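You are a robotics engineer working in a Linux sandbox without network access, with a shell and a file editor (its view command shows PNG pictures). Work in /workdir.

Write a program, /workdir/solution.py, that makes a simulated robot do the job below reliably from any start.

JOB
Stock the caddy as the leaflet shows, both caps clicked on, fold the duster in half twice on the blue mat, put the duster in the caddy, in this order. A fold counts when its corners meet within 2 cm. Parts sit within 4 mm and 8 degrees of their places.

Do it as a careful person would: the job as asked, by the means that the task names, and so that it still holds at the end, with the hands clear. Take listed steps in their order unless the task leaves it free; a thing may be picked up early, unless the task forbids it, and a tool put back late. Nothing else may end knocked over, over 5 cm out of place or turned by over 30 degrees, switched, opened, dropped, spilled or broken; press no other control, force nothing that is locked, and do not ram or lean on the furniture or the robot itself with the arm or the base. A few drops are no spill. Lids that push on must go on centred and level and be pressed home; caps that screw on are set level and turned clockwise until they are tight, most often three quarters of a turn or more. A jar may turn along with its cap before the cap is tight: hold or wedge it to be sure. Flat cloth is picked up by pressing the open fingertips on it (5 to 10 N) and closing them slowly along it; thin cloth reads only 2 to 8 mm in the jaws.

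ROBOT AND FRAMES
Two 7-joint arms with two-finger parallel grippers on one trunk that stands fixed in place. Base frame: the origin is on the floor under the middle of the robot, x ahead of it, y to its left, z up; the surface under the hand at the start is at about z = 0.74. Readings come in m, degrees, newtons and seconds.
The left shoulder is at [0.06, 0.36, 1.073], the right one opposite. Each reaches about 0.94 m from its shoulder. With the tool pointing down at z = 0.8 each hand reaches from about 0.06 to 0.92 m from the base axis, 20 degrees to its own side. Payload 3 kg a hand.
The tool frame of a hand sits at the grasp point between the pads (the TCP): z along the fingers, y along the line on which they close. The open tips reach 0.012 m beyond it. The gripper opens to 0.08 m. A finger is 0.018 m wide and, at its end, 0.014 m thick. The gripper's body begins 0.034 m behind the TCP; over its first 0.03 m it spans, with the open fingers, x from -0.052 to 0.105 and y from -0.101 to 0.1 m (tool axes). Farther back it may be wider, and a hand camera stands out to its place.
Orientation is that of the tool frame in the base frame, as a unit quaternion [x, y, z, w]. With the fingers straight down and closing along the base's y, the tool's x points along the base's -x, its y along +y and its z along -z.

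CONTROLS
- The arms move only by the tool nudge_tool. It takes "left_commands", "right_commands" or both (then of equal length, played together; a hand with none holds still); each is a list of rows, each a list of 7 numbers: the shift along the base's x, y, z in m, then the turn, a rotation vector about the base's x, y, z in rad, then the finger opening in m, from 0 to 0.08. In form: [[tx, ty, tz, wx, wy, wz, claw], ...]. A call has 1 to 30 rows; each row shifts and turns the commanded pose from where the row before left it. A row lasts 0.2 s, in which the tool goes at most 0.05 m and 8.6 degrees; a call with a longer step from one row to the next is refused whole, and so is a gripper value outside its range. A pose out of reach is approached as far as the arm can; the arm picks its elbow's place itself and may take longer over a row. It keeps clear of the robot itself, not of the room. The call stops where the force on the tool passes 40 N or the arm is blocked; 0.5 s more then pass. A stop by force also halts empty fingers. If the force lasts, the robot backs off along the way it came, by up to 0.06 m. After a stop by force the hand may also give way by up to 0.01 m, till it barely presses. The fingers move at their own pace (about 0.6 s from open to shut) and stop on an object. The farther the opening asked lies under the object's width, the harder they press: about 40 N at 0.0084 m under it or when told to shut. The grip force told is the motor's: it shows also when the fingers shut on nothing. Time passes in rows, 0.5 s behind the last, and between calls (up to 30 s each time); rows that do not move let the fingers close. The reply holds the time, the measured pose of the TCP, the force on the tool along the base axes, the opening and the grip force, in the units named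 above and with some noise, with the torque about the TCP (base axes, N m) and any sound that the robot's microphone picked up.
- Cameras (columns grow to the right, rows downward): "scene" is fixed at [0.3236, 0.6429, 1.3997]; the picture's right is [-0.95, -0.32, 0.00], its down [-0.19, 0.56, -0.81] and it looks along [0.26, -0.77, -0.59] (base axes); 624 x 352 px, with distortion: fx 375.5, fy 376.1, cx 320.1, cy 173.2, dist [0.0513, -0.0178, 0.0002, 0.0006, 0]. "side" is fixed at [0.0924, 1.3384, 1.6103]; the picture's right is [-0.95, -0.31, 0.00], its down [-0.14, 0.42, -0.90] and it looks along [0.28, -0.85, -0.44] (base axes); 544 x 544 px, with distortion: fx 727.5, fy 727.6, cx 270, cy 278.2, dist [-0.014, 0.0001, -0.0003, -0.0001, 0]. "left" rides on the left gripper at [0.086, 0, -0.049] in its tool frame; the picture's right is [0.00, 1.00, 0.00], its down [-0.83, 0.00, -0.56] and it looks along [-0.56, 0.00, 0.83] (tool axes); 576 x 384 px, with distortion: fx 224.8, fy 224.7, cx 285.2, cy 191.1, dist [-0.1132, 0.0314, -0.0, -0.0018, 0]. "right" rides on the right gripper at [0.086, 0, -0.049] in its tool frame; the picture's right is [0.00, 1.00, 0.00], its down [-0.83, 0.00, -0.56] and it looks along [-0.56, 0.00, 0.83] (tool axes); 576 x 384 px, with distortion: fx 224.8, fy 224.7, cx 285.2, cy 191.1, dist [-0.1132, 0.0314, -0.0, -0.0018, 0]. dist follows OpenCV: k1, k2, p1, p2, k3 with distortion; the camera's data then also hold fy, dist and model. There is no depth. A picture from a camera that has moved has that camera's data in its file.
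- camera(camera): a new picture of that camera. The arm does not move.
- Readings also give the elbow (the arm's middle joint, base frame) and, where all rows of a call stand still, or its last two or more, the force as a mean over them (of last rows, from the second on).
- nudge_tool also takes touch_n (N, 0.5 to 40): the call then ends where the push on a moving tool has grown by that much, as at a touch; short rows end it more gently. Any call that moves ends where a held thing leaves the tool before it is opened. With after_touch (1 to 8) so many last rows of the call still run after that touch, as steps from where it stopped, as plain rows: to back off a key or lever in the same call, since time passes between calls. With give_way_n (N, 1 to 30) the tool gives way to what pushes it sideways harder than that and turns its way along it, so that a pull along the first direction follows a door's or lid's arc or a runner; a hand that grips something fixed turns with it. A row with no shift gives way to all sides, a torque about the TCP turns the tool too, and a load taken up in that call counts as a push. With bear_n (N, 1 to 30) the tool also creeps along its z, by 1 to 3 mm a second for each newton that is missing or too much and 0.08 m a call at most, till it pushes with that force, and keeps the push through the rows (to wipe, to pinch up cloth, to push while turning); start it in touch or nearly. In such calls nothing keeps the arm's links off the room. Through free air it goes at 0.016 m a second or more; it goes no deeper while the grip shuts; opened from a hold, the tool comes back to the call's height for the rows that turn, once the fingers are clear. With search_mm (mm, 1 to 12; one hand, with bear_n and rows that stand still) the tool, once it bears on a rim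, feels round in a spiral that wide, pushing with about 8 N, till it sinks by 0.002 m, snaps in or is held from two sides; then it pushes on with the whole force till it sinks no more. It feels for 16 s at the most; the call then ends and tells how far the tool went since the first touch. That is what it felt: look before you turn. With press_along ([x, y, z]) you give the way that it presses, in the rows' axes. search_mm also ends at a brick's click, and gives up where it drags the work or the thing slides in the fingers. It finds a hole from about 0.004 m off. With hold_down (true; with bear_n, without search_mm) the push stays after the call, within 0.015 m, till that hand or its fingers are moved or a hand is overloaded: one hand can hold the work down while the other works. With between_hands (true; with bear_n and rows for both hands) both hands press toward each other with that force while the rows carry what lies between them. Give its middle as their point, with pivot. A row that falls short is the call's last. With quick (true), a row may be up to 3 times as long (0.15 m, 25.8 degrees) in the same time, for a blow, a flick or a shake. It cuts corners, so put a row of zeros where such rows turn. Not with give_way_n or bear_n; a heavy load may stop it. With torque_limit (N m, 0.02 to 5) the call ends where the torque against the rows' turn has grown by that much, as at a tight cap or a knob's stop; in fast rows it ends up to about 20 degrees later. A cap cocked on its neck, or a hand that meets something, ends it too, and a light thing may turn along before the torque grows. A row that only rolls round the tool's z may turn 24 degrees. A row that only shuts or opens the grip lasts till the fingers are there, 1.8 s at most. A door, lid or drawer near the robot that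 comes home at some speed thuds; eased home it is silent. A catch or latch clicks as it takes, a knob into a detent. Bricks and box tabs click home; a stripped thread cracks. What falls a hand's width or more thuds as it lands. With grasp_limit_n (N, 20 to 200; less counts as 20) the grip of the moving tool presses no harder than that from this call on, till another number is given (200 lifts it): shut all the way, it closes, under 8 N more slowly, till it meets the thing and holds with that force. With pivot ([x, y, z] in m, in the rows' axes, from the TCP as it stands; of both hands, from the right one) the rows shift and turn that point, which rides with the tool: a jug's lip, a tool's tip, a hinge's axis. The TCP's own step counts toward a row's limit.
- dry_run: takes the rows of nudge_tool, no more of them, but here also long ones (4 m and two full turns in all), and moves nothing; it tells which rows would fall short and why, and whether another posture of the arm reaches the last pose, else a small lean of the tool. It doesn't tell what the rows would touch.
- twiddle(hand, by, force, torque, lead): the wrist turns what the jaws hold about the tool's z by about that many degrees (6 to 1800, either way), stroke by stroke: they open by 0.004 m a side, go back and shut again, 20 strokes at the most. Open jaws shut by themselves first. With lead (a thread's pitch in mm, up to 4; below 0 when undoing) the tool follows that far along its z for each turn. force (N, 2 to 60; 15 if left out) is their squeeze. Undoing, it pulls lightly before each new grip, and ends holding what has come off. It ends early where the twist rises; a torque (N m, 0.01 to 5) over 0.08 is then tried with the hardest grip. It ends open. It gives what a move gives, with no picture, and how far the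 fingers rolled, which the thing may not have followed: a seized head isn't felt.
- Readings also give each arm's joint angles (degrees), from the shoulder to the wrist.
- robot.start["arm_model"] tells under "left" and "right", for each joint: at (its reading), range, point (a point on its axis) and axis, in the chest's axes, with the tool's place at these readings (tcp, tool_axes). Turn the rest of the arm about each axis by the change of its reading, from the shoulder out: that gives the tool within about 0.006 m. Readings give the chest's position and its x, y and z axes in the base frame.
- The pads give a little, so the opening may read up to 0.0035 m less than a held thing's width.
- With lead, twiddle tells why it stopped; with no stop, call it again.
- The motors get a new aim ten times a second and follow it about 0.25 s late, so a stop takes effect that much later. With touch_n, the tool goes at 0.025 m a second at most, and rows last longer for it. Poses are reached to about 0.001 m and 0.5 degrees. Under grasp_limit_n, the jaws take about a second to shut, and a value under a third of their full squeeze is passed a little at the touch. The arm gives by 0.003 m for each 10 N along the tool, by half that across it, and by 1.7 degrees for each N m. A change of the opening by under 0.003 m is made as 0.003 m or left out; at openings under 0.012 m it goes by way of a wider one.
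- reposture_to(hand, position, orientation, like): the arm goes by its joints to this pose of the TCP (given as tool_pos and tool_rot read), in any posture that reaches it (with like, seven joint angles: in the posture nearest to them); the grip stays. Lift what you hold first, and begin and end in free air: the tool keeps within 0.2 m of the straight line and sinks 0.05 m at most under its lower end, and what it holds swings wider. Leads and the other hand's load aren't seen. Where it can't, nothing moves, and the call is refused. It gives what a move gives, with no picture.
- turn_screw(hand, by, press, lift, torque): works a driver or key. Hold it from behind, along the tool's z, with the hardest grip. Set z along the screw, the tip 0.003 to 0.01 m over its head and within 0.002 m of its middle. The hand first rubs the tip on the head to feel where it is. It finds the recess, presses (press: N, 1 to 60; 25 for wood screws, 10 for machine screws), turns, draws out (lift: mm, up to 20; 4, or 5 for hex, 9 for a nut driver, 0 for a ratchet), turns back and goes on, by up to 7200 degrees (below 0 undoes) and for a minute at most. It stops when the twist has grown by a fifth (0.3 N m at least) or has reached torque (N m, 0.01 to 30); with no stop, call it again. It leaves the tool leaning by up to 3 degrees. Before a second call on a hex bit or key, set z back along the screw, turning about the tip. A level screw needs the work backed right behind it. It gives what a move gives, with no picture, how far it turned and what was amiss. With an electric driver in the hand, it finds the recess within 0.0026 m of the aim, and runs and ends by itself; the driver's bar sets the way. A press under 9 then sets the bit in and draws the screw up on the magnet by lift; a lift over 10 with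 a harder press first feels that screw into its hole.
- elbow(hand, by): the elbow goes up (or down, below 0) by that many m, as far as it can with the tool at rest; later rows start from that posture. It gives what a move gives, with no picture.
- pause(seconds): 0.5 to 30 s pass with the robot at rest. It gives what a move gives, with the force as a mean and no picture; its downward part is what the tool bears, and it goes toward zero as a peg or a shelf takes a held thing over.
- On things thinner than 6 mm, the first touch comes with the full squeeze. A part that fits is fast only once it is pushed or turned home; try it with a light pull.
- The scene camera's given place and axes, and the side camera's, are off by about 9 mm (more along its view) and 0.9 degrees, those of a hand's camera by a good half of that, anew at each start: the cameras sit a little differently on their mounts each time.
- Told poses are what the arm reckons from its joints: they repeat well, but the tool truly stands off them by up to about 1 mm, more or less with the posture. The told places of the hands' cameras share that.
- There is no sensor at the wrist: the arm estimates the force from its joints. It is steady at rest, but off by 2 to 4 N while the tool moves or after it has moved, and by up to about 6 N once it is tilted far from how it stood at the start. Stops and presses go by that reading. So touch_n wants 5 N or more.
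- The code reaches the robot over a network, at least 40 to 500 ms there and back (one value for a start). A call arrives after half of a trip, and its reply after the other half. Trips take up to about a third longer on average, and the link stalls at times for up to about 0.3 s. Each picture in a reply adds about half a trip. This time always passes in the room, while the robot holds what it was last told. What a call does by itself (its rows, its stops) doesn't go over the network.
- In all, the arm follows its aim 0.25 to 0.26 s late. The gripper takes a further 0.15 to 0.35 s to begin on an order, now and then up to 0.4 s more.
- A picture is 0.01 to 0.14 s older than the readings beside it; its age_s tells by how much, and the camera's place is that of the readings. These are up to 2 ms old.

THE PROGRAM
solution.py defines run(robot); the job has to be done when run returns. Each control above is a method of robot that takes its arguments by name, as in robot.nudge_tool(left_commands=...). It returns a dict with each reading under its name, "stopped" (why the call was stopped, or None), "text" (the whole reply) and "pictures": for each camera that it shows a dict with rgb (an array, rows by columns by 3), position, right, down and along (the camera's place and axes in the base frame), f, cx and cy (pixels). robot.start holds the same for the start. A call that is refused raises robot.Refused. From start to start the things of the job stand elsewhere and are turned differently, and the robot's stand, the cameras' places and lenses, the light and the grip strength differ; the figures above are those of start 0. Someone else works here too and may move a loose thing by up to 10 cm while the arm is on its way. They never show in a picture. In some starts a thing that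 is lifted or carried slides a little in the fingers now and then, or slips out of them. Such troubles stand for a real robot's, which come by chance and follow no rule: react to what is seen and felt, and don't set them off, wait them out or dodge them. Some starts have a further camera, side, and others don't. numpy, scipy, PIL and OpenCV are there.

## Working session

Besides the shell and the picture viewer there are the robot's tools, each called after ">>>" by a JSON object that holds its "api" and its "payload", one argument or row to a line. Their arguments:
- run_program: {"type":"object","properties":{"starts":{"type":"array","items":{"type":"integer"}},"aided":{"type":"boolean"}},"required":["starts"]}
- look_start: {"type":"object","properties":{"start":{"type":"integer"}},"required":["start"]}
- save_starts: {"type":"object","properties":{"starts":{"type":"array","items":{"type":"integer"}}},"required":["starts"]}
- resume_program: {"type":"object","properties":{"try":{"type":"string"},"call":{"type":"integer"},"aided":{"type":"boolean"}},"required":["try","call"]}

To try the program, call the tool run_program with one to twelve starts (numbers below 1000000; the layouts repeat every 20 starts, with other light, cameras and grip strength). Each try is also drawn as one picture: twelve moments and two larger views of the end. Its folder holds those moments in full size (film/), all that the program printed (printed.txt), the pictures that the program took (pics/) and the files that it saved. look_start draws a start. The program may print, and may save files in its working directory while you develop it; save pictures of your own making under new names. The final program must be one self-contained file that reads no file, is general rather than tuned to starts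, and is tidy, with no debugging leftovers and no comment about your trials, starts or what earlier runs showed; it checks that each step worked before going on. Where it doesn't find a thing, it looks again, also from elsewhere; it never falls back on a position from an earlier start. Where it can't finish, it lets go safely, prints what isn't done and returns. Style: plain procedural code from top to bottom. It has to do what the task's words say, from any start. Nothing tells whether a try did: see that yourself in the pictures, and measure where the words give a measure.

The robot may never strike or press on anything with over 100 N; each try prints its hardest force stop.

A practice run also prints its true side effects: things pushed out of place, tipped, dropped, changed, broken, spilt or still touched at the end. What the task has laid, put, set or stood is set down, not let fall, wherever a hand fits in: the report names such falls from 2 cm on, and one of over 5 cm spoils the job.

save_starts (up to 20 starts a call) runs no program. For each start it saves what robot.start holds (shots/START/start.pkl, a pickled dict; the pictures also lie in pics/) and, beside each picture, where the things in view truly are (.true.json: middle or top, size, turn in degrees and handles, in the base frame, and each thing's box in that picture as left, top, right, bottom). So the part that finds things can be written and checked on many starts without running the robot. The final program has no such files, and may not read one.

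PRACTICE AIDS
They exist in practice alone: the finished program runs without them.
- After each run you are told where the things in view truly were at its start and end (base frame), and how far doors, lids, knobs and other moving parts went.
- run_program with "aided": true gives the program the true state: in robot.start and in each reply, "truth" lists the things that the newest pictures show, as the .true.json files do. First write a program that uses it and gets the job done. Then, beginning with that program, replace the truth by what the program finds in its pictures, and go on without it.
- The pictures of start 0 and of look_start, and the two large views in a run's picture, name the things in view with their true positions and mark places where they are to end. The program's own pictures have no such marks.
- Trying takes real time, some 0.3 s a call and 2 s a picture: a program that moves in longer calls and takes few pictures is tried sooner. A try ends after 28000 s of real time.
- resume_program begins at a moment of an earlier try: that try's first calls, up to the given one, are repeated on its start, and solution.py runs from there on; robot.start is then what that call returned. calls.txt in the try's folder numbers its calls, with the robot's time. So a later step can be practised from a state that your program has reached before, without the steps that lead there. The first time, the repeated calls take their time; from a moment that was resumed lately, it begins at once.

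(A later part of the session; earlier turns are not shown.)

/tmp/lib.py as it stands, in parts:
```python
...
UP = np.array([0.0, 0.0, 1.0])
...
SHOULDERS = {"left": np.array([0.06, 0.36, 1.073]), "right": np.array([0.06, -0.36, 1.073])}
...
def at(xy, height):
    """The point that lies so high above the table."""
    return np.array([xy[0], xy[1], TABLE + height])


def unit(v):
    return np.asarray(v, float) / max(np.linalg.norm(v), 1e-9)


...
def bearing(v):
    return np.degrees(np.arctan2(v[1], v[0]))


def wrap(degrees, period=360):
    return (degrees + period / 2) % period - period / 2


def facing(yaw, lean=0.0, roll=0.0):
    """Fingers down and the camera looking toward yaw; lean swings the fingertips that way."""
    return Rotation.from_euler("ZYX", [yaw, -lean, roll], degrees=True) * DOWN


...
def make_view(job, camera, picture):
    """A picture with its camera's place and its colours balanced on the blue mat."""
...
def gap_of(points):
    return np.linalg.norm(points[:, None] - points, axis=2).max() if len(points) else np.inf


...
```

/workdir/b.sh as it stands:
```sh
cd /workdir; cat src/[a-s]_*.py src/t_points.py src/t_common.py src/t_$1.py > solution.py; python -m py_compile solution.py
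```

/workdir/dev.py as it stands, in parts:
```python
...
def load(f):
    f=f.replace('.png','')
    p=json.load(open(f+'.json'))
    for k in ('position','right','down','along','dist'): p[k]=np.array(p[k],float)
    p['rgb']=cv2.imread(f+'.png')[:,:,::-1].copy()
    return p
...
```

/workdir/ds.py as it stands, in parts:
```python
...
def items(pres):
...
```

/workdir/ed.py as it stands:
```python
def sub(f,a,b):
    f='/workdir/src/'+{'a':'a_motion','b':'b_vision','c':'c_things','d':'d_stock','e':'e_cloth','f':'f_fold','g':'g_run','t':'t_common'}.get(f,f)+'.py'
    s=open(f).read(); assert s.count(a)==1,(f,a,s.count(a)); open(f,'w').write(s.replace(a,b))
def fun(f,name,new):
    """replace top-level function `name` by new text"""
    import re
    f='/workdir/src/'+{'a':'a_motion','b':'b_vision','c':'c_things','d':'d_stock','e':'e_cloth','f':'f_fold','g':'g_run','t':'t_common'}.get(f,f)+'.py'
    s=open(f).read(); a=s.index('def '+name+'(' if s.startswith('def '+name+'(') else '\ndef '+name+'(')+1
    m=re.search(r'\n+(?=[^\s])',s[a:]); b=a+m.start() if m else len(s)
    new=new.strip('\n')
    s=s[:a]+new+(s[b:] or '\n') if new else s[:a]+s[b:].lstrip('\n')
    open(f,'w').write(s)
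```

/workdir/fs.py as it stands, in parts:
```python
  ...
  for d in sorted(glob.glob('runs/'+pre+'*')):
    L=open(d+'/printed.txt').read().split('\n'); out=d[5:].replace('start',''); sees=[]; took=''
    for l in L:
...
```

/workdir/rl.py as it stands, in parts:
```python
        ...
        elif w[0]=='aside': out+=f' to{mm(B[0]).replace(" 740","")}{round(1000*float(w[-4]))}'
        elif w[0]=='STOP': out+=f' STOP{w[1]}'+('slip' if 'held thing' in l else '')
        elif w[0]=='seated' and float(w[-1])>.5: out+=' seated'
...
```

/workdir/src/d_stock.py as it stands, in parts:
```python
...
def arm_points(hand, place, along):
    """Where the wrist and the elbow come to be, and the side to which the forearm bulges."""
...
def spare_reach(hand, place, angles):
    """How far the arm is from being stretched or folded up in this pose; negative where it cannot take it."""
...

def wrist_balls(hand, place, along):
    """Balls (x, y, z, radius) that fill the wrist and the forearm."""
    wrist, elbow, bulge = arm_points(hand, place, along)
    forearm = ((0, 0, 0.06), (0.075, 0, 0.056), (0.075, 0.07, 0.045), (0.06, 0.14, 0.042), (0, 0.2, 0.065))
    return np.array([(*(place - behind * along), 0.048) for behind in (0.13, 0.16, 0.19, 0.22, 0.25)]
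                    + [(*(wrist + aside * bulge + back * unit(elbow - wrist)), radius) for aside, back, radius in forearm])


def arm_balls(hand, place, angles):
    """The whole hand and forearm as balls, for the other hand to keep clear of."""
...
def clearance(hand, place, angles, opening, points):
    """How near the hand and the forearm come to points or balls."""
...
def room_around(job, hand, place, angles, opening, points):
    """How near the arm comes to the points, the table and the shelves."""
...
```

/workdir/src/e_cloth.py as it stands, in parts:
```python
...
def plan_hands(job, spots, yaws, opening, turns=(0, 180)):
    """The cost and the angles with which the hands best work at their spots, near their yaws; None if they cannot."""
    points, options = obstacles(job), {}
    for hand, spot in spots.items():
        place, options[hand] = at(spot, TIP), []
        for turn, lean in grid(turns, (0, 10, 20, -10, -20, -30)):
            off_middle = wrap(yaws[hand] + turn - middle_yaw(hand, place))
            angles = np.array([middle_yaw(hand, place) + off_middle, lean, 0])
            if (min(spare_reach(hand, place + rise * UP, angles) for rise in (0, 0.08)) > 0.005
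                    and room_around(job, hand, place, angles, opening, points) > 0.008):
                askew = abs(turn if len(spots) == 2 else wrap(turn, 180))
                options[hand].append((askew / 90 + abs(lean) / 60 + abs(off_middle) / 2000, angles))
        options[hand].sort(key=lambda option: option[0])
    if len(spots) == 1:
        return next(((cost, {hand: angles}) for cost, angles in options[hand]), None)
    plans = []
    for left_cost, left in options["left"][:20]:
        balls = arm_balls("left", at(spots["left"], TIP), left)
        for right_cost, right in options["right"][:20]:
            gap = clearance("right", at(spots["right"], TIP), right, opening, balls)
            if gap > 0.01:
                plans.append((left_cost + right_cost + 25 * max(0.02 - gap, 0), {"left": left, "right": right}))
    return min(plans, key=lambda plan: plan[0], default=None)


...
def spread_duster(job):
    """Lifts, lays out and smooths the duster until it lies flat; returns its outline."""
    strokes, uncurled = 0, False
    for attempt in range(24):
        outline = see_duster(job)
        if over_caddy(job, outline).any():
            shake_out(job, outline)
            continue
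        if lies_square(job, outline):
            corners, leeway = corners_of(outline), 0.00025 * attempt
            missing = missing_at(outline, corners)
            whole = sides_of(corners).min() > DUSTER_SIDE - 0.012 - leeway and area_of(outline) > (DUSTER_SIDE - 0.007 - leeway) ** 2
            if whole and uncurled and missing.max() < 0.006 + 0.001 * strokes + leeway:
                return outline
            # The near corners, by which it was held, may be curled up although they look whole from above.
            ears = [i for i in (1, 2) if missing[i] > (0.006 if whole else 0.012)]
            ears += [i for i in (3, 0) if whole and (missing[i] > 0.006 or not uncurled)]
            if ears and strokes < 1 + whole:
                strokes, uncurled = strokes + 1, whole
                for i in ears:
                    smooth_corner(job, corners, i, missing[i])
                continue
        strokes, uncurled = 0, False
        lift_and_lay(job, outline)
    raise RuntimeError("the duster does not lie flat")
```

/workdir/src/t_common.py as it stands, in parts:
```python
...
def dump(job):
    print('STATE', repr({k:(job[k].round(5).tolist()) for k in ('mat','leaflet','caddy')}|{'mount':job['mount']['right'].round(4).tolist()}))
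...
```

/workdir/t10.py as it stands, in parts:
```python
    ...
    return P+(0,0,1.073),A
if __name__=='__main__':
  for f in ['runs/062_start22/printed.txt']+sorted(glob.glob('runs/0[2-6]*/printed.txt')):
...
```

```bash
cd /workdir && cat > sp.py <<'EOF'
# sp.py prefix : compact story of the spreading (open share, action)
import sys,glob,re
for pre in sys.argv[1:]:
  for d in sorted(glob.glob('runs/'+pre.replace('_','_start')+'*')):
    out=d[5:].replace('start','')+':'; kind=''
    for l in open(d+'/printed.txt'):
        if l.startswith('SEE'): n=l.split()[1]
        if l.startswith('  spread?'): out+=f" {int(100*float(l.split()[-1]))}"
        if l.startswith(' pairs'): kind={'True':'S','False':'P','None':'1'}[l.split()[-1]]
        if l.startswith(' grip'):
            g=eval(l[6:])
            if len(g)==2:
                a,b=g['left'][0],g['right'][0]
                kind+='' if abs(a[0]-b[0])<abs(a[1]-b[1]) else 'x' if a[0]>b[0] else 'y'
            out+=kind
        if l.startswith('STOP') and 'held thing' not in l: out+='!' if 'limit' in l else 'B'
        if l.startswith('FOLD1'): out+=f' F1#{n}'
        if l.startswith('FOLD2'): out+=' F2'
        if l.startswith('TRAY'): out+=' T'
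        if l.startswith('END'): out+=' END '+l.split()[1]
    print(out)
EOF
python sp.py 079 072; python fs.py 079_start408 079_start404 079_start402; python - <<'EOF'
import pickle,glob
s=pickle.load(open(sorted(glob.glob('/workdir/shots/*/start.pkl'))[0],'rb'))
m=s['arm_model']['right']
print({k:v for k,v in m.items() if k!='joints'} if isinstance(m,dict) else '')
for j in (m['joints'] if 'joints' in m else m): print(j)
EOF
```

```text
079_400: 18P 37S 79S 99 98 F1#6 F2 T END 566.0
079_402:! 18P 68P 88S 97 98 F1#6 F2 35Px 82P 84S 96 97 F1#13 50P 92P 90S 98 99 F1#19 F2 T END 1297.1
079_403: 24P 26P 54Sy 99 99 F1#6 F2 T END 622.0
079_404: 24P 50Py! 66Py 51P! 86 86Px!BB 26Px 57S! 98 98! F1#11 50P 91S 100 99! F1#16 49P! 89S 100 99 F1#21 F2 T 40Px 65Sy 94Px!B 36Py! 49Py 51PxBBB 20P 48S 51P 70S 73P! 88 87S 99 98! F1#43 F2 T END 2351.9
079_408: 19P 47S 96S 98 98 97 F1#7 50P 36P 72Py 47Px 90P 82 83Py 94 95 F1#17 F2 T 33Py 37S 82Py 81Py 76S 75P 81S 96 95S 99Px 92S 95S 93P 84S 83Px 75S 79Py 66S 94 94Px 93S 96 96 F1#46 F2 T END 2547.6
079_410: 24P 43Sx 43Px 40Py 71S 98 99 F1#8 F2 T END 758.7
079_411: 19P 37P 73S 89Px!BBBB 24PBB 24PB 241 31Sy 38Px 91P 85S 91S 95Px!BB 24P 62Sx! 70S 86P 76S 86P 80 81S 95 95Px 94S END 1276.0
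079_415: 18P 26P 60S 60P 89S 99 99! F1#8 F2 T! END 699.5
079_416: 17P 31P 34S 62Py 89S 100 99 F1#8 F2 T END 696.6
079_417: 17P 15P 18P 49Px 82S 99 98 F1#8 F2 T END 764.2
079_418: 22P 38S 83 83S 99 99 F1#7 F2 T END 739.7
079_419: 21P 55S 55P 86S 98 98 F1#7 F2 T END 657.5
072_200: 18P 39S 71S 97 98 F1#6 F2 34Px 54S 97 94 97 F1#15 51P 44S 61S 99 99 F1#21 F2 T END 1238.1
072_202: 18P 68 71S 75Px 91P 88 87P 100 99 F1#10 F2 T END 801.9
072_203: 24P 34P! 51Px 86S 100 F1#6 F2 T END 636.1
072_205:B 18P 67P 80S 100 100 F1#6 F2 T END 697.5
072_207: 18P 39S 41Py 56S 89S 99 99 F1#8 F2 T END 693.8
072_209: 32S 70P 87 86Py 85S 88S 100 99 F1#9 F2 T END 796.8
072_211: 19P 31P! 55Px 81 81S 99 99! F1#8 F2 43Px 66P! 87S 99! F1#16 F2 601 40Py 65S 64P 83S 99 99! F1#27 F2 25P 25Py 40P! 53Py 69P! 70P 67Py 75 76S 81Py 73Py 81Py! 90Px 87S 95 F1#44 F2 T END 2686.6
072_212: 16P 28Px 42Px 80Px 94 95Px 89 89S 99 99 F1#11 51P 60P 91S 100 100 F1#17 F2 T END 1045.1
072_213: 19P 33P 61Px 69Px 79Px 92S 97 97 F1#9 F2 T END 804.0
072_214: 31P 88S 98 F1#4 F2 T END 575.8
072_215: 19P 47Sy 47Px 50Px 61S 84Py! 90 89S 99 99 F1#11 F2 T END 799.4
072_219:BB END 179.3
079_408
 #7 m8 L(18 30) R(-2 11)
 #17 m6 L(24 -6) R(-8 7) |F2 w4 (-7 -14)(3 -18) 33/42 |S (-9 -4)(-6 -9) 33/37 est6 |
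     T#21 w3 m5 (25 -1 -1)(-6 -5 22)(-2 -15 18) 31/39 est28 est33
 #46 m5 L(-2 -5) R(-12 -18) |F2 w3 (2 2)(15 -12) 19/23 |S (-1 9)(-4 -10) 20/21 est41 |S (-2 11)(-13 -15) 28/31 est0 |
     T#51 w4 m11 (-1 0 2)(1 4 13)(-7 -23 1) 28/31 est0 |X (-1 0 2)(1 4 13)(-7 -23 1) 28/31 OK
079_404
 #11 m8 L(-4 4) R(-5 16)
 #16 m11 L(-13 -14) R(3 -13)
 #21 m2 L(-3 4) R(-3 8) |F2 w8 (-4 7)(8 -45) 53/58 |S (-5 9)(-4 10) 11/18 est0 |
     T#25 w5 m12 (1 6 9)(-6 1 18)(-2 -6 28) 12/29 est12 |X (1 6 9)(-6 1 18)(-2 -6 28) 12/29
 #43 m6 L(-7 -7) R(-5 -4) |F2 w3 (-8 -1)(-4 -20) 20/28 |S (-10 5)(-13 -14) 19/20 est17 |
     T#47 w6 m14 (-6 -10 5)(-9 -5 11)(-10 -22 6) 24/25 est16 est16 |X (-4 -6 3)(-5 4 12)(-6 -12 5) 16/18 OK
079_402
 #6 m8 L(2 0) R(-3 -2) |F2 w9 (7 6)(-22 -155) 164/165
 #13 m12 L(3 -4) R(-3 -3)
 #19 m6 L(4 -5) R(2 -3) |F2 w3 (-1 6)(0 -12) 18/22 |S (-4 5)(-5 -9) 14/17 est0 |S (-4 6)(-5 -12) 18/20 est14 |
     T#24 w9 m8 (-1 -1 4)(-3 4 6)(-3 -14 13) 18/20 est21 est8 |X (-1 -1 1)(-2 6 2)(-2 1 15) 8/15 OK
{'at': [-2.66, -31.72, 0.04, 152.84, 0.26, 59.18, -3.01], 'range': [[-164.0, 164.0], [-99.0, 99.0], [-164.0, 164.0], [6.0, 174.0], [-164.0, 164.0], [-33.0, 179.0], [-209.0, 119.0]], 'point': [[0.06, -0.36, 0.0], [0.06, -0.36, 0.0], [-0.1059, -0.3523, 0.2688], [-0.0358, -0.3555, 0.3122], [0.3351, -0.3725, 0.1843], [0.3351, -0.3725, 0.1843], [0.4225, -0.3764, 0.0769]], 'axis': [[0.0, 0.0, 1.0], [0.0465, 0.9989, 0.0], [-0.5251, 0.0244, 0.8507], [0.0458, 0.999, -0.0004], [0.8552, -0.0394, -0.5169], [0.0482, 0.9988, 0.0035], [-0.0051, 0.0038, -1.0]], 'slides': [False, False, False, False, False, False, False], 'tcp': [0.422, -0.376, -0.0231], 'tool_axes': [[-1.0, -0.0044, 0.0051], [-0.0044, 1.0, 0.0038], [-0.0051, 0.0038, -1.0]]}
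at
range
point
axis
slides
tcp
tool_axes
```

```bash
cd /workdir; grep -h "^STOP.*\(limit\|blocked\)" runs/079_start415/printed.txt runs/079_start402/printed.txt runs/072_start205/printed.txt runs/072_start203/printed.txt runs/072_start215/printed.txt| cut -c1-330; grep -h "^SEE [3-7] \|spread?\|took\|stretched" runs/079_start408/printed.txt | head -16 | cut -c1-200; python cz.py 079_408:s3 079_408:s4 079_408:s5 079_408:s6 079_408:s7 079_408:4 079_408:5 079_408:6 079_408:s49 079_408:s51
```

```text
STOP 486.5 stopped in row 2 (left hand): the force on the tool passed its limit at 40 N (th [([0.478, 0.1479, 0.7544], [0.2678, 0.293, 1.3159], [14.3, 27.4, 9.4, 139.9, -18.1, 13.8, -45.1]), ([0.4961, -0.0835, 0.7544], [0.233, -0.1998, 1.299], [46.9, 31.8, -11.9, 130.8, 18.9, 18.8, -75.5])]
STOP 676.5 stopped in row 3 (right hand): the force on the tool passed its limit at 40 N (t [([0.4192, -0.3571, 0.7596], [0.2369, -0.3541, 1.3478], [2.0, 18.1, -0.2, 160.2, 5.5, 1.6, -3.8])]
STOP 118.7 stopped in row 1 (right hand): the force on the tool passed its limit at 40 N (t [([0.5637, -0.1244, 0.757], [0.2901, -0.2728, 1.2881], [18.9, 34.4, 5.4, 123.4, -7.5, 22.5, -39.8])]
STOP 287.0 stopped in row 2 (right hand): the force on the tool passed its limit at 40 N (t [([0.4712, 0.1059, 0.7566], [0.264, 0.2741, 1.3131], [19.6, 28.1, 9.1, 137.8, -17.5, 14.3, -44.3]), ([0.4732, -0.1179, 0.7517], [0.2401, -0.2299, 1.312], [37.9, 28.3, -5.6, 138.2, 11.2, 14.0, -68.7])]
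STOP 476.5 stopped in row 2 (left hand): the force on the tool passed its limit at 40 N (th [([0.3733, 0.0984, 0.755], [0.2088, 0.221, 1.328], [49.9, 24.5, -17.3, 149.2, -58.8, -1.5, 93.5]), ([0.5914, 0.0985, 0.7553], [0.2872, -0.1499, 1.178], [44.5, 56.7, -6.5, 77.3, 14.5, 54.8, -149.0])]
  spread? [12. 24. 45. 14.] [18. 17.  1. 61.] 0.19
  took 200.8 7 {'l': 0.0008, 'r': 0.0027} [8, 6]
  took 209.6 7 {'l': 0.002} [5]
  stretched 0.159 [0.002, 0.0023]
  spread? [-28.   4.  14.  -7.] [27. 35. 11. 18.] 0.47
  took 263.4 13 {'l': 0.002, 'r': 0.0027} [5, 7]
  stretched 0.237 [0.002, 0.0027]
SEE 3 287.6 0.95 0.757 (448 -151 3) (723 -162 1) (715 110 1) (459 93 7) Q [[448 -156] [723 -161] [720 110] [462 111]] [276. 271. 258. 267.] []
  spread? [-1.  1. -0. -3.] [12.  4.  8. 14.] 0.96
  took 310.1 13 {'l': 0.002, 'r': 0.002} [0, 0]
  stretched 0.236 [0.002, 0.002]
SEE 4 335.8 0.97 0.756 (722 -178 7) (458 -160 11) (461 105 1) (720 77 15) Q [[450 -170] [726 -179] [719 94] [460 106]] [277. 272. 259. 276.] []
  spread? [-2.  2. -3. -2.] [ 7.  7. 16.  5.] 0.98
SEE 5 354.9 0.97 0.755 (722 -177 8) (459 -159 11) (462 105 1) (732 78 15) Q [[452 -168] [727 -178] [720 90] [461 108]] [276. 268. 260. 276.] []
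  spread? [-2.  1. -4. -2.] [8. 8. 5. 7.] 0.98
SEE 6 400.0 0.96 0.755 (724 -176 5) (453 -165 8) (462 103 1) (732 78 15) Q [[452 -167] [726 -177] [720 92] [461 106]] [274. 268. 260. 273.] []
```

View /workdir/v/a.png

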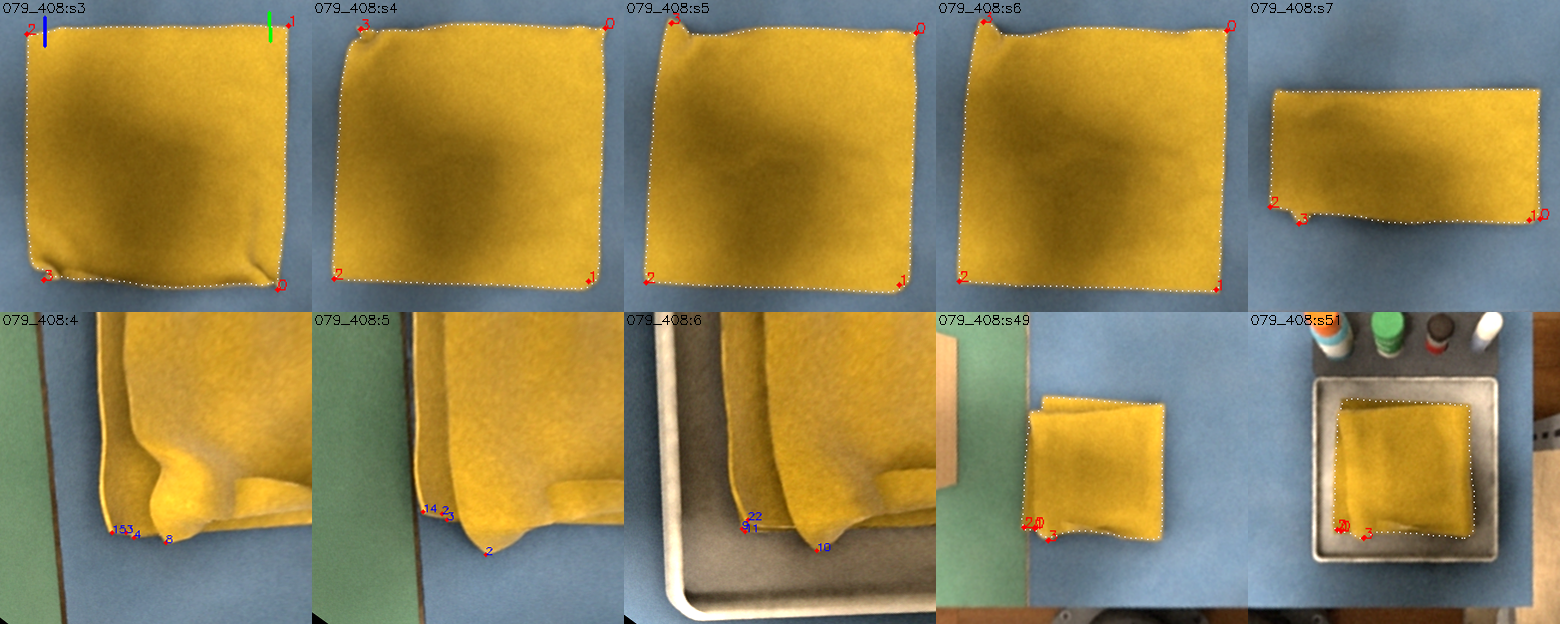

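```bash
cd /workdir && cat > t12.py <<'EOF'
import numpy as np, solution as S
def bend(hand,place,angles):
    along=S.facing(*angles).apply(S.UP)
    wrist,elbow,_=S.arm_points(hand,place,along)
    out=np.append(S.unit((wrist-S.SHOULDERS[hand])[:2]),0)
    f=wrist-elbow
    return S.bearing((-f[2],f@out))-S.bearing((-along[2],along@out))-12
for hand,p,a,j6 in [('right',(.334,-.075),(2,20,0),-18.5),('left',(.559,-.067),(-178,0,0),36.8),('left',(.345,.116),(-40,10,0),-14.5),('right',(.484,0),(140,0,0),22.5),('left',(.444,.089),(-95,0,0),13.9),('right',(.419,-.121),(65,0,0),11.7),('left',(.449,.118),(-90,0,0),12.2),('left',(.3385,.015),(-21,10,0),1.1),('right',(.3475,-.082),(7,10,0),-11),('right',(.419,-.357),(0,0,0),1.6),('right',(.5637,-.124),(0,0,0),22.5),('right',(.591,.0985),(0,0,0),54.8)]:
    print(hand,p,a,j6,round(bend(hand,S.at(p,.014),a)))
for lean in (0,-10,-20):
    L=(S.at((.445,.135),.012),(-90,lean,0)); R=(S.at((.445,-.097),.012),(90,lean,0))
    print(lean,round(bend('left',*L)),round(bend('right',*R)),S.clearance('right',*R,.044,S.arm_balls('left',*L)).round(3))
for t in (15,30):
  for lean in (-10,-20):
    L=(S.at((.445,.135),.012),(-90+t,lean,0)); R=(S.at((.445,-.097),.012),(90-t,lean,0))
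    print(t,lean,round(bend('left',*L)),round(bend('right',*R)),S.clearance('right',*R,.044,S.arm_balls('left',*L)).round(3))
EOF
python t12.py; grep -h STATE runs/079*/printed.txt runs/072*/printed.txt | cut -c1-120; python fs.py 065 072 079 | grep -o "F2 w[0-9]* ([-0-9 ]*)([-0-9 ]*) [0-9/]*" | sort -k2,2V
```

```text
right (0.334, -0.075) (2, 20, 0) -18.5 -18
left (0.559, -0.067) (-178, 0, 0) 36.8 34
left (0.345, 0.116) (-40, 10, 0) -14.5 -14
right (0.484, 0) (140, 0, 0) 22.5 22
left (0.444, 0.089) (-95, 0, 0) 13.9 13
right (0.419, -0.121) (65, 0, 0) 11.7 9
left (0.449, 0.118) (-90, 0, 0) 12.2 12
left (0.3385, 0.015) (-21, 10, 0) 1.1 -4
right (0.3475, -0.082) (7, 10, 0) -11 -7
right (0.419, -0.357) (0, 0, 0) 1.6 1
right (0.5637, -0.124) (0, 0, 0) 22.5 22
right (0.591, 0.0985) (0, 0, 0) 54.8 41
0 10 12 0.065
-10 18 21 0.015
-20 28 31 -0.057
15 -10 21 24 0.011
15 -20 33 36 -0.051
30 -10 24 26 0.012
30 -20 37 40 -0.045
STATE {'mat': [0.40092, -0.51704, 0.28667], 'leaflet': [0.85401, -0.09918, 3.42], 'caddy': [0.66593, -0.38532, 0.26061],
STATE {'mat': [0.4994, -0.5152, 0.1], 'leaflet': [0.90834, -0.05063, -9.06], 'caddy': [0.72474, -0.42675, -40.02228], 'm
STATE {'mat': [0.4, -0.5156, 0.0], 'leaflet': [0.86233, -0.09693, -3.76667], 'caddy': [0.66665, -0.3853, 0.03761], 'moun
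STATE {'mat': [0.1976, -0.516, -0.06667], 'leaflet': [0.66004, -0.19651, -5.86667], 'caddy': [0.46637, -0.38594, -0.3310
STATE {'mat': [0.4002, -0.5664, 0.03333], 'leaflet': [0.81331, -0.20564, -0.03333], 'caddy': [0.66593, -0.43536, 0.04409
STATE {'mat': [0.4484, -0.5144, -0.26667], 'leaflet': [0.86966, -0.08145, 0.93333], 'caddy': [0.61743, -0.43549, -97.052
STATE {'mat': [0.19904, -0.51592, 0.08], 'leaflet': [0.65021, -0.12441, 0.84], 'caddy': [0.46632, -0.38535, 0.03423], 'm
STATE {'mat': [0.2992, -0.516, 0.13333], 'leaflet': [0.73331, -0.13698, -0.06667], 'caddy': [0.56605, -0.38568, 0.11057]
STATE {'mat': [0.3992, -0.5668, -0.13333], 'leaflet': [0.86808, -0.30282, 1.26667], 'caddy': [0.66656, -0.43583, -0.1631
STATE {'mat': [0.3994, -0.5176, 0.1], 'leaflet': [0.8644, -0.25117, 2.23333], 'caddy': [0.66495, -0.38604, -0.01098], 'm
STATE {'mat': [0.349, -0.566, 0.0], 'leaflet': [0.793, -0.179, 0.2], 'caddy': [0.50074, -0.48388, -91.89571], 'mount': [
STATE {'mat': [0.4012, -0.5164, 0.2], 'leaflet': [0.86187, -0.14237, -6.3], 'caddy': [0.66649, -0.38427, 0.24022], 'moun
STATE {'mat': [0.39868, -0.51604, -0.18], 'leaflet': [0.85487, -0.09992, 3.12], 'caddy': [0.66618, -0.38533, -0.21708], 
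STATE {'mat': [0.5, -0.5152, 0.0], 'leaflet': [0.908, -0.0522, -9.0], 'caddy': [0.7245, -0.42597, -40.27238], 'mount': [
STATE {'mat': [0.4, -0.5164, 0.0], 'leaflet': [0.86, -0.0964, -3.6], 'caddy': [0.66529, -0.38573, -0.04031], 'mount': [1
STATE {'mat': [0.40056, -0.56672, 0.22667], 'leaflet': [0.77905, -0.16998, 0.82667], 'caddy': [0.68426, -0.46737, 0.9765
STATE {'mat': [0.3988, -0.6176, 0.0], 'leaflet': [0.86747, -0.2826, -1.63333], 'caddy': [0.66547, -0.48626, -0.00152], '
STATE {'mat': [0.452, -0.568, 0.26667], 'leaflet': [0.92323, -0.25896, 2.5], 'caddy': [0.7159, -0.43613, 0.04715], 'moun
STATE {'mat': [0.19808, -0.51712, 0.08], 'leaflet': [0.64955, -0.12651, 1.08], 'caddy': [0.46508, -0.38656, 0.05166], 'm
STATE {'mat': [0.3988, -0.5146, -0.2], 'leaflet': [0.84762, -0.19064, -3.0], 'caddy': [0.6657, -0.38573, -0.31522], 'mou
STATE {'mat': [0.44884, -0.56752, -0.06], 'leaflet': [0.92384, -0.31668, -1.5], 'caddy': [0.71608, -0.43611, -0.12899], 
STATE {'mat': [0.3996, -0.5672, 0.13333], 'leaflet': [0.84571, -0.17818, 8.73333], 'caddy': [0.66128, -0.4336, 6.05214],
STATE {'mat': [0.2988, -0.5166, 0.13333], 'leaflet': [0.73291, -0.13558, -0.26667], 'caddy': [0.56529, -0.38522, 0.11938
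F2 w3 (-1 22)(9 -28) 51/57
F2 w3 (-1 6)(0 -12) 18/22
F2 w3 (-15 -6)(-12 -24) 27/32
F2 w3 (-2 16)(7 -4) 24/24
F2 w3 (-4 10)(0 2) 11/18
F2 w3 (-4 15)(9 -1) 21/21
F2 w3 (-7 19)(-4 0) 23/24
F2 w3 (-8 -1)(-4 -20) 20/28
F2 w3 (-8 13)(-4 6) 15/20
F2 w3 (0 13)(7 -5) 19/25
F2 w3 (0 7)(37 -108) 121/121
F2 w3 (17 15)(-4 -1) 26/31
F2 w3 (2 -4)(1 -18) 22/35
F2 w3 (2 2)(15 -12) 19/23
F2 w3 (23 -1)(-5 -16) 31/32
F2 w3 (5 18)(21 -6) 28/31
F2 w4 (-2 28)(5 15) 28/34
F2 w4 (-3 -12)(-3 -14) 14/23
F2 w4 (-3 17)(3 -3) 21/30
F2 w4 (-5 14)(0 -1) 20/20
F2 w4 (-7 -14)(3 -18) 33/42
F2 w4 (-8 9)(-5 7) 12/21
F2 w4 (0 -1)(4 -9) 10/15
F2 w4 (0 11)(3 2) 11/19
F2 w4 (0 12)(-1 5) 12/20
F2 w4 (0 14)(0 9) 14/15
F2 w4 (0 3)(-1 -13) 16/26
F2 w4 (0 6)(1 1) 9/17
F2 w4 (1 -12)(16 -54) 57/60
F2 w4 (2 11)(6 -39) 50/51
F2 w4 (2 4)(2 -14) 18/21
F2 w4 (20 5)(-5 -11) 31/35
F2 w4 (28 2)(-1 2) 32/36
F2 w4 (3 -5)(-3 -21) 21/22
F2 w4 (3 7)(7 -21) 28/36
F2 w4 (31 0)(10 7) 31/34
F2 w4 (4 -55)(2 -59) 59/60
F2 w4 (4 -7)(-5 -25) 25/35
F2 w4 (5 -4)(4 -8) 11/24
F2 w4 (5 3)(-1 -22) 26/31
F2 w4 (5 7)(7 -5) 12/12
F2 w4 (7 17)(2 15) 18/23
F2 w5 (-2 -1)(-3 -14) 14/16
F2 w5 (-4 -4)(-1 -8) 10/20
F2 w5 (-9 8)(-15 -4) 20/35
F2 w5 (1 -33)(3 -50) 50/52
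F2 w5 (1 1)(5 -2) 6/21
F2 w7 (-3 7)(1 3) 8/16
F2 w7 (0 1)(0 -11) 12/14
F2 w7 (5 -5)(8 -12) 14/19
F2 w8 (-2 8)(-4 -5) 13/13
F2 w8 (-4 7)(8 -45) 53/58
F2 w8 (1 3)(10 -56) 60/61
F2 w8 (15 -1)(-17 -170) 173/173
F2 w8 (3 11)(9 16) 18/22
F2 w9 (7 6)(-22 -155) 164/165
F2 w14 (6 4)(-2 0) 9/14
```

```bash
cd /workdir && python - <<'EOF'
import glob,re
items=[]
for d in sorted(glob.glob('runs/079*')+glob.glob('runs/072*')):
    L=[l for l in open(d+'/printed.txt') if not l.startswith(('NOTE','STOP'))]
    for i,l in enumerate(L):
        if l.startswith('  spread?') and float(l.split()[-1])>=.91 and L[i+1].startswith(' pairs'):
            n=L[i-1].split()[1]; items.append(d[5:].replace('start','')+':s'+n)
            print(items[-1],l[9:].strip(),re.findall(r'\]\] (\[.*?\])',L[i-1])[0],L[i+1].split()[-1])
open('v/items','w').write(' '.join(items))
EOF
python cz.py $(cat v/items); python -c "
import cv2;im=cv2.imread('/workdir/v/a.png');cv2.imwrite('/workdir/v/a.png',cv2.resize(im,None,fx=.85,fy=.85,interpolation=cv2.INTER_AREA))"
```

```text
072_202:s5 [0. 2. 4. 8.] [-1.  6.  1.  7.] 0.91 [240. 275. 268. 260.] False
072_212:s6 [-1. -0.  2. -1.] [16. 12.  8. -0.] 0.95 [267. 272. 267. 257.] False
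072_212:s14 [1. 1. 2. 1.] [1. 3. 7. 0.] 0.91 [245. 275. 245. 272.] True
072_213:s6 [-2. -1.  2.  1.] [-3.  9. 11.  8.] 0.92 [251. 276. 262. 260.] True
079_402:s15 [ 3.  2.  3. -4.] [ 1.  6.  5. -1.] 0.92 [265. 272. 238. 271.] False
079_404:s13 [ 1. -1. -0. -1.] [-3.  0.  6.  2.] 0.91 [247. 271. 247. 274.] True
079_404:s30 [4. 5. 6. 0.] [ 2.  6.  4. 35.] 0.94 [274. 274. 254. 265.] False
079_408:s3 [-1.  1. -0. -3.] [12.  4.  8. 14.] 0.96 [276. 271. 258. 267.] True
079_408:s31 [-5.  0. -6. -4.] [2. 7. 3. 4.] 0.95 [270. 270. 250. 273.] True
079_408:s32 [5. 5. 6. 1.] [8. 4. 4. 1.] 0.99 [276. 275. 257. 274.] False
079_408:s33 [-3. -2. -3.  1.] [12.  6.  5. 13.] 0.92 [248. 272. 260. 271.] True
079_408:s34 [3. 0. 0. 1.] [2. 4. 3. 8.] 0.95 [267. 256. 269. 270.] True
079_408:s35 [ 5. -1. -0.  1.] [ 4.  7. -1. 10.] 0.93 [257. 254. 265. 276.] False
079_408:s42 [ 4.  7. 10.  3.] [ 2. 10.  8.  3.] 0.94 [276. 276. 260. 249.] False
079_408:s43 [-8. -7. -6.  2.] [-3.  4.  9. 13.] 0.93 [231. 274. 276. 270.] True
079_411:s10 [11. 10. 12.  1.] [10.  4.  5. 17.] 0.91 [285. 258. 245. 261.] False
079_411:s12 [-4. -2.  1.  0.] [-3.  5.  5.  5.] 0.91 [259. 266. 269. 244.] True
079_411:s13 [5. 3. 1. 4.] [ 7.  1. 11.  5.] 0.95 [266. 256. 270. 274.] False
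079_411:s23 [-5. -0.  2. -1.] [ 4. 10.  5. 11.] 0.95 [271. 281. 265. 251.] False
079_411:s24 [-1. -2.  1. -4.] [ 7.  9. 10.  2.] 0.94 [261. 274. 252. 264.] True
```

View /workdir/v/a.png

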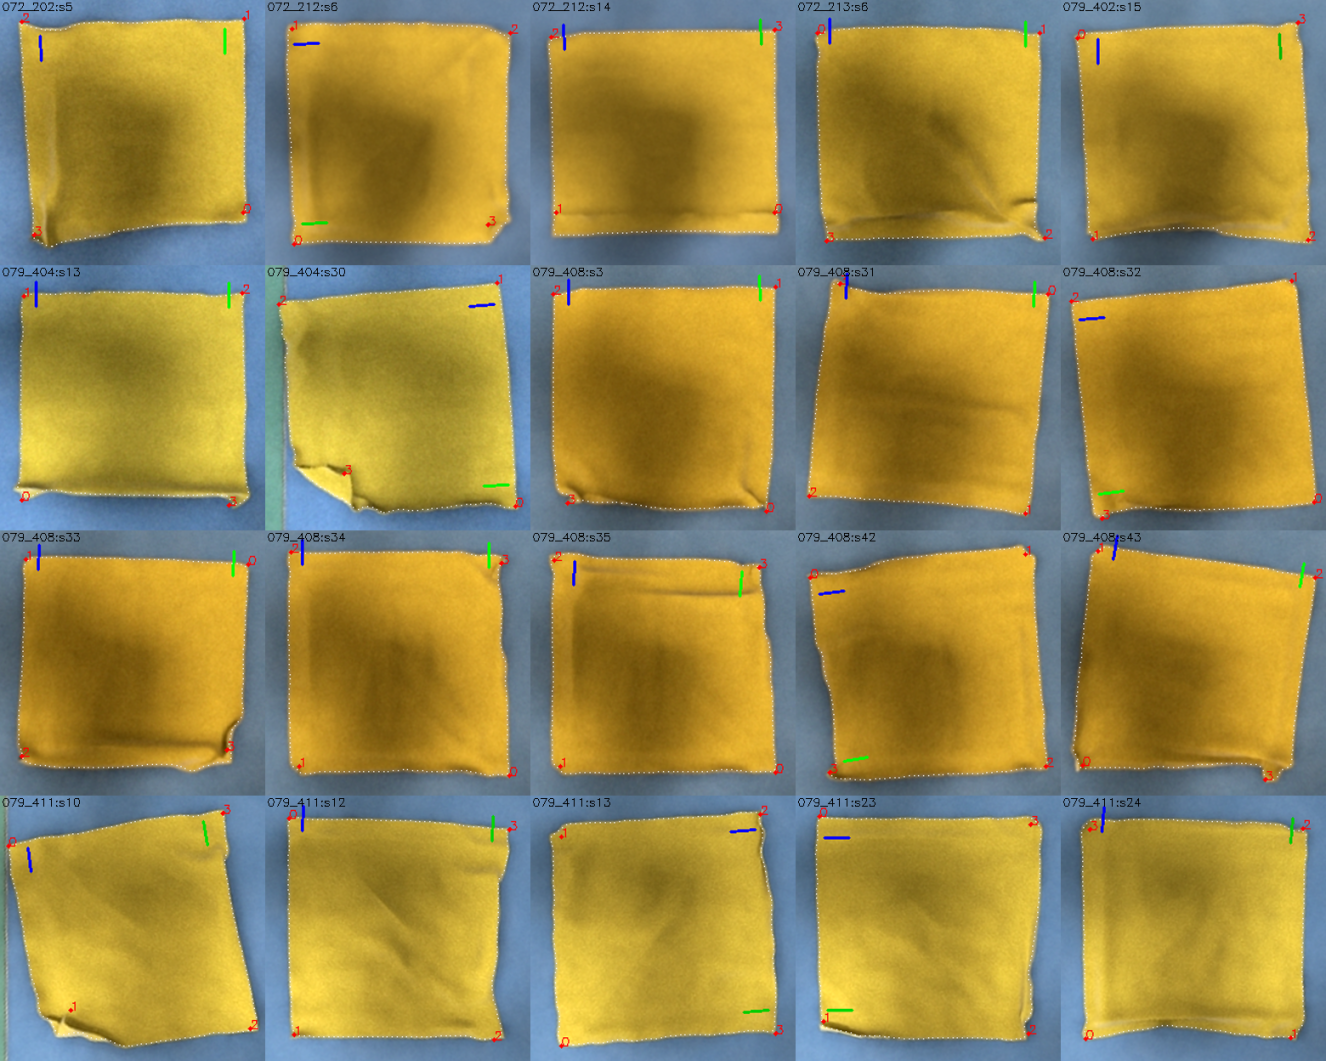

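```bash
cd /workdir && python - <<'EOF'
from ed import *
sub('d','''def wrist_balls(hand, place, along):''','''def wrist_bend(hand, place, angles):
    """By how many degrees the hand is bent down from the forearm; a straight wrist presses unsteadily."""
    along = facing(*angles).apply(UP)
    wrist, elbow, _ = arm_points(hand, place, along)
    plane = np.array([-UP, unit((wrist - SHOULDERS[hand]) * (1, 1, 0))])
    return bearing(plane @ (wrist - elbow)) - bearing(plane @ along) - 12


def wrist_balls(hand, place, along):''')
sub('e','''            if (min(spare_reach(hand, place + rise * UP, angles) for rise in (0, 0.08)) > 0.005
                    and room_around(job, hand, place, angles, opening, points) > 0.008):
                askew = abs(turn if len(spots) == 2 else wrap(turn, 180))
                options[hand].append((askew / 90 + abs(lean) / 60 + abs(off_middle) / 2000, angles))''','''            bend = wrist_bend(hand, place, angles)
            if (min(spare_reach(hand, place + rise * UP, angles) for rise in (0, 0.08)) > 0.005 and (bend > -6 or len(spots) == 1)
                    and room_around(job, hand, place, angles, opening, points) > 0.008):
                askew = abs(turn if len(spots) == 2 else wrap(turn, 180))
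                options[hand].append((askew / 90 + abs(lean) / 60 + abs(off_middle) / 2000 + np.clip(17 - bend, 0, 15) / 15, angles))''')
EOF
sh b.sh all; cat dt.py | head -40; ls runs/*/close*.npz | wc -l
```

```text
import sys,glob,numpy as np,cv2,dev
S=dev.lib(); exec(sys.argv[1],S.__dict__)
ims=[]
def views(f):
    z=np.load(f)
    if not len(z['corners']): return
    Q=S.corners_of(z['outline']); C=z['corners']
    aim=z['aim'] if 'aim' in z else C[:,:2].mean(0)
    i=np.argmin(np.linalg.norm(Q-aim[:2],axis=1)); ways=np.array([S.unit(Q[i-1]-Q[i]),S.unit(Q[i-3]-Q[i])])
    C=C[np.linalg.norm(C[:,:2]-Q[i],axis=1)<.09]
    if not len(C): return
    best=None
    for k in range(9):
        if f'rgb{k}' not in z: continue
        d=C.mean(0)-z[f'place{k}']; t=ways@d[:2]/-d[2]; m=np.linalg.norm(t-(.15,.42))
        if m<.45 and (best is None or m<best[0]): best=m,k
    if best:
        k=best[1]; K=z['lens']; A=z[f'axes{k}']
        job=dev.newjob(); job['now']={'right_tool_pos':np.array([9,9,9.]),'right_tool_rot':[0,1,0,0],'right_gripper_width':.08}
        d=f.rsplit('/',1)[0]
        if 'balance' in z: job['balance']['right']=(z['balance'][:2],z['balance'][2])
        p={'rgb':z[f'rgb{k}'],'position':z[f'place{k}'],'right':A[0],'down':A[1],'along':A[2],'f':K[0,0],'fy':K[1,1],'cx':K[0,2],'cy':K[1,2],'dist':z['dist']}
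        yield S.make_view(job,'right',p),Q[i],ways,C,p['rgb']
for f in sys.argv[2:]:
    for v,c,ways,C,rgb in views(f):
        lev=.010 if c[1]<-.2 else .006
        P=S.layer_corners(v,S.at(c,lev),ways); G=C[:,None]-C
        sp=np.linalg.norm(P[:,None]-P,axis=2).max() if len(P) else 0
        txt=f"{f[5:].replace('start','').replace('/close','#')[:-4]} {1000*sp:.0f} xy{1000*np.linalg.norm(G[...,:2],axis=2).max():.0f} 3d{1000*np.linalg.norm(G,axis=2).max():.0f}"
        t=np.arange(-.012,.053,.00025); X=S.at(c,lev)+np.c_[S.grid(t,t)@ways,np.zeros(len(t)**2)].reshape(len(t),len(t),3)
        im=cv2.remap(rgb[:,:,::-1].copy(),S.project(v,X).astype(np.float32),None,cv2.INTER_CUBIC); im=np.clip(im*(200/np.percentile(im,90)),0,255).astype(np.uint8)
        px=lambda p:tuple(int(x) for x in ((np.linalg.solve(ways.T,p-c)+.012)/.00025)[::-1])
        for p in C: q=v['place']+(p-v['place'])*(v['place'][2]-.74-lev)/(v['place'][2]-p[2]); cv2.circle(im,px(q[:2]),2,(0,0,255),-1)
        for p in P:
            a=np.round((np.linalg.solve(ways.T,p-c)+.02)/.0004).astype(int); cv2.circle(im,px(p),5,(255,0,0),1); cv2.putText(im,'%d'%(100*S.RR[0][a[0],a[1]]),(px(p)[0]+6,px(p)[1]+12),0,.4,(255,0,0))
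        cv2.putText(im,txt,(2,254),0,.5,(0,0,0)); ims.append(im)
n=6
while len(ims)%n: ims.append(ims[0]*0)
cv2.imwrite('v/a.png',np.vstack([np.hstack(ims[i:i+n]) for i in range(0,len(ims),n)]))
213
```

```bash
cd /workdir && cat > de.py <<'EOF'
# de.py 'a=>b' ... : detector statistics over all close views with truth
import sys,glob,pickle,os,inspect,numpy as np,solution as S
def data():
    out=[]
    for f in sorted(glob.glob('runs/0[7-9]*/close*.npz')):
        z=np.load(f)
        if 'ways' not in z or not len(z['corners']) or not z['corners'].any(): continue
        out.append(f)
    return out
def view(f):
    z=np.load(f); K=z['lens']; A=z['axes']
    job={'now':{'right_tool_pos':np.array([9,9,9.]),'right_tool_rot':[0,1,0,0],'right_gripper_width':.08},'balance':{'right':(z['balance'][:2],z['balance'][2])},'mount':{'right':np.zeros(6)}}
    p={'rgb':z['rgb'],'position':z['place'],'right':A[0],'down':A[1],'along':A[2],'f':K[0,0],'fy':K[1,1],'cx':K[0,2],'cy':K[1,2],'dist':z['dist']}
    return S.make_view(job,'right',p),z
if __name__=='__main__':
    src=inspect.getsource(S.layer_corners); funs=[]
    for a in sys.argv[1:]:
        s=src
        for r in filter(None,a.split(';;')):
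            x,y=r.split('=>'); assert x in s,x; s=s.replace(x,y)
        g=dict(S.__dict__); exec(s,g); funs.append(g['layer_corners'])
    R=[]
    for f in data():
        v,z=view(f); C=z['corners']; G=C[:,None]-C
        R.append((f,1000*np.linalg.norm(G[...,:2],axis=2).max(),1000*np.linalg.norm(G,axis=2).max(),[min(99,1000*S.gap_of(fn(v,S.at(z['c'],z['level']),z['ways']))) for fn in funs]))
    pickle.dump(R,open('v/de.pkl','wb'))
    nm=lambda f:f[5:].replace('start','').replace('/close',':')[:-4]
    for k,a in enumerate(sys.argv[1:]):
        fa=[f'{nm(f)}({e[k]:.0f}|{x:.0f})' for f,x,d,e in R if e[k]<=19 and x>20.5]; fr=[f'{nm(f)}({e[k]:.0f}|{x:.0f}/{d:.0f})' for f,x,d,e in R if e[k]>23 and x<=19]
        print(a,'\n n',len(R),'good',sum(x<=19 for f,x,d,e in R),'FA',len(fa),' '.join(fa),'\n FR',len(fr),' '.join(fr))
EOF
time python de.py '' 'range(-32, 33, 4)=>range(-44, 45, 4)' 'range(-32, 33, 4)=>range(-52, 53, 4)'; python - <<'EOF'
import pickle
R=pickle.load(open('/workdir/v/de.pkl','rb'))
print([(round(x),round(d)) for f,x,d,e in R if e[0]==0])
EOF
```

```text
 
 n 84 good 59 FA 10 072_213:01(0|32) 072_213:02(13|28) 072_213:03(14|26) 072_214:01(0|33) 072_214:03(9|25) 074_203:01(0|22) 079_404:04(16|24) 079_408:01(6|33) 079_408:05(0|28) 079_408:06(0|28) 
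 FR 5 072_200:01(24|14/20) 072_200:02(23|14/21) 072_211:01(26|17/20) 072_211:02(27|18/21) 079_402:01(99|14/17)
range(-32, 33, 4)=>range(-44, 45, 4) 
 n 84 good 59 FA 9 072_213:01(0|32) 072_213:02(13|28) 072_213:03(14|26) 072_214:01(0|33) 072_214:03(9|25) 074_203:01(0|22) 079_404:04(16|24) 079_408:01(6|33) 079_408:06(0|28) 
 FR 6 072_200:01(25|14/20) 072_200:02(23|14/21) 072_211:01(26|17/20) 072_211:02(27|18/21) 072_211:08(28|16/22) 079_402:01(99|14/17)
range(-32, 33, 4)=>range(-52, 53, 4) 
 n 84 good 59 FA 8 072_213:01(0|32) 072_213:02(13|28) 072_213:03(14|26) 072_214:01(0|33) 072_214:03(9|25) 074_203:01(0|22) 079_404:04(16|24) 079_408:01(6|33) 
 FR 6 072_200:01(25|14/20) 072_200:02(23|14/21) 072_211:01(26|17/20) 072_211:02(27|18/21) 072_211:08(28|16/22) 079_402:01(99|14/17)
[(8, 8), (32, 33), (33, 34), (17, 17), (22, 22), (11, 18), (28, 31), (28, 31), (13, 20)]
real	1m13.995s
user	1m10.621s
sys	0m3.198s
```

```bash
cd /workdir && python - <<'EOF'
from ed import *
sub('f','range(-32, 33, 4)','range(-52, 53, 4)')
sub('e','for attempt in range(24):','for attempt in range(40):')
EOF
sh b.sh all; cat src/t_all.py; python fs.py 079_start400 079_start403 079_start41 | cut -c1-200
```

```text
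CYCLES=1
079_400
 #6 m4 L(-5 -4) R(1 4) |F2 w4 (-3 -12)(-3 -14) 14/23 |S (-6 -10)(-5 -12) 13/15 est15 |
     T#10 w4 m14 (-2 -2 7)(-2 -21 4)(-2 -22 9) 22/24 est20 est6 |X (2 2 13)(-2 -8 5)(-2 -8 9) 11/13 OK
079_403
 #6 m4 L(3 -3) R(-4 3) |F2 w5 (1 -33)(3 -50) 50/52 |S (0 13)(4 13) 16/17 est3 |
     T#10 w3 m9 (0 -1 1)(2 8 10)(5 -2 9) 10/13 est11 |X (0 -1 1)(2 8 10)(5 -2 9) 10/13 OK
079_410
 #8 m4 L(-3 -3) R(-2 7) |F2 w8 (1 3)(10 -56) 60/61 |S (2 4)(0 -3) 9/12 est5 |
     T#12 w3 m5 (-2 -2 1)(4 1 10)(-2 -17 11) 19/21 est22 est19 est0 |X (4 10 -1)(8 10 16)(4 9 14) 13/20 OK
079_411
 Stopped: the duster does not lie flat.
 Not done: the duster does not lie in the caddy with its corners togeth
079_415
 #8 m3 L(2 -5) R(-1 1) |F2 w4 (5 7)(7 -5) 12/12 |S (3 8)(0 -4) 13/13 est14 |
     T#12 w10 m9 (0 -2 8)(5 7 7)(2 -8 7) 15/15 est16 est16 |X (0 -1 8)(5 7 7)(3 -8 7) 15/15 OK
079_416
 #8 m3 L(1 -5) R(1 -4) |F2 w4 (2 4)(2 -14) 18/21 |S (2 4)(-4 -10) 16/16 est18 |
     T#12 w10 m10 (-1 -4 5)(1 4 6)(-4 -13 8) 18/18 est17 est8 |X (-2 -3 5)(5 7 12)(1 -1 9) 12/15 OK
079_417
 #8 m7 L(10 -1) R(-2 4) |F2 w7 (5 -5)(8 -12) 14/19 |S (4 -2)(-1 -10) 13/15 est11 |
     T#12 w2 m14 (8 1 1)(6 -1 8)(5 -23 8) 24/25 est26 est11 |X (6 4 -1)(4 4 6)(1 -8 7) 13/15 OK
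079_418
 #7 m5 L(-4 -1) R(4 3) |F2 w14 (6 4)(-2 0) 9/14 |S (-8 4)(-11 -1) 11/12 est6 |
     T#11 w10 m4 (-2 1 2)(-3 3 3)(-4 -9 7) 12/13 est14 est10 |X (-1 1 2)(-4 8 4)(-4 0 6) 9/9 OK
079_419
 #7 m3 L(-4 0) R(1 2) |F2 w4 (0 3)(-1 -13) 16/26 |S (-1 2)(-6 -9) 12/16 est15 |
     T#11 w3 m20 (-3 1 1)(0 2 3)(-17 -38 16) 43/45 est50 est25 est16 est11 |X (-3 1 1)(2 12 0)(-1 8 14) 12/16 OK
```

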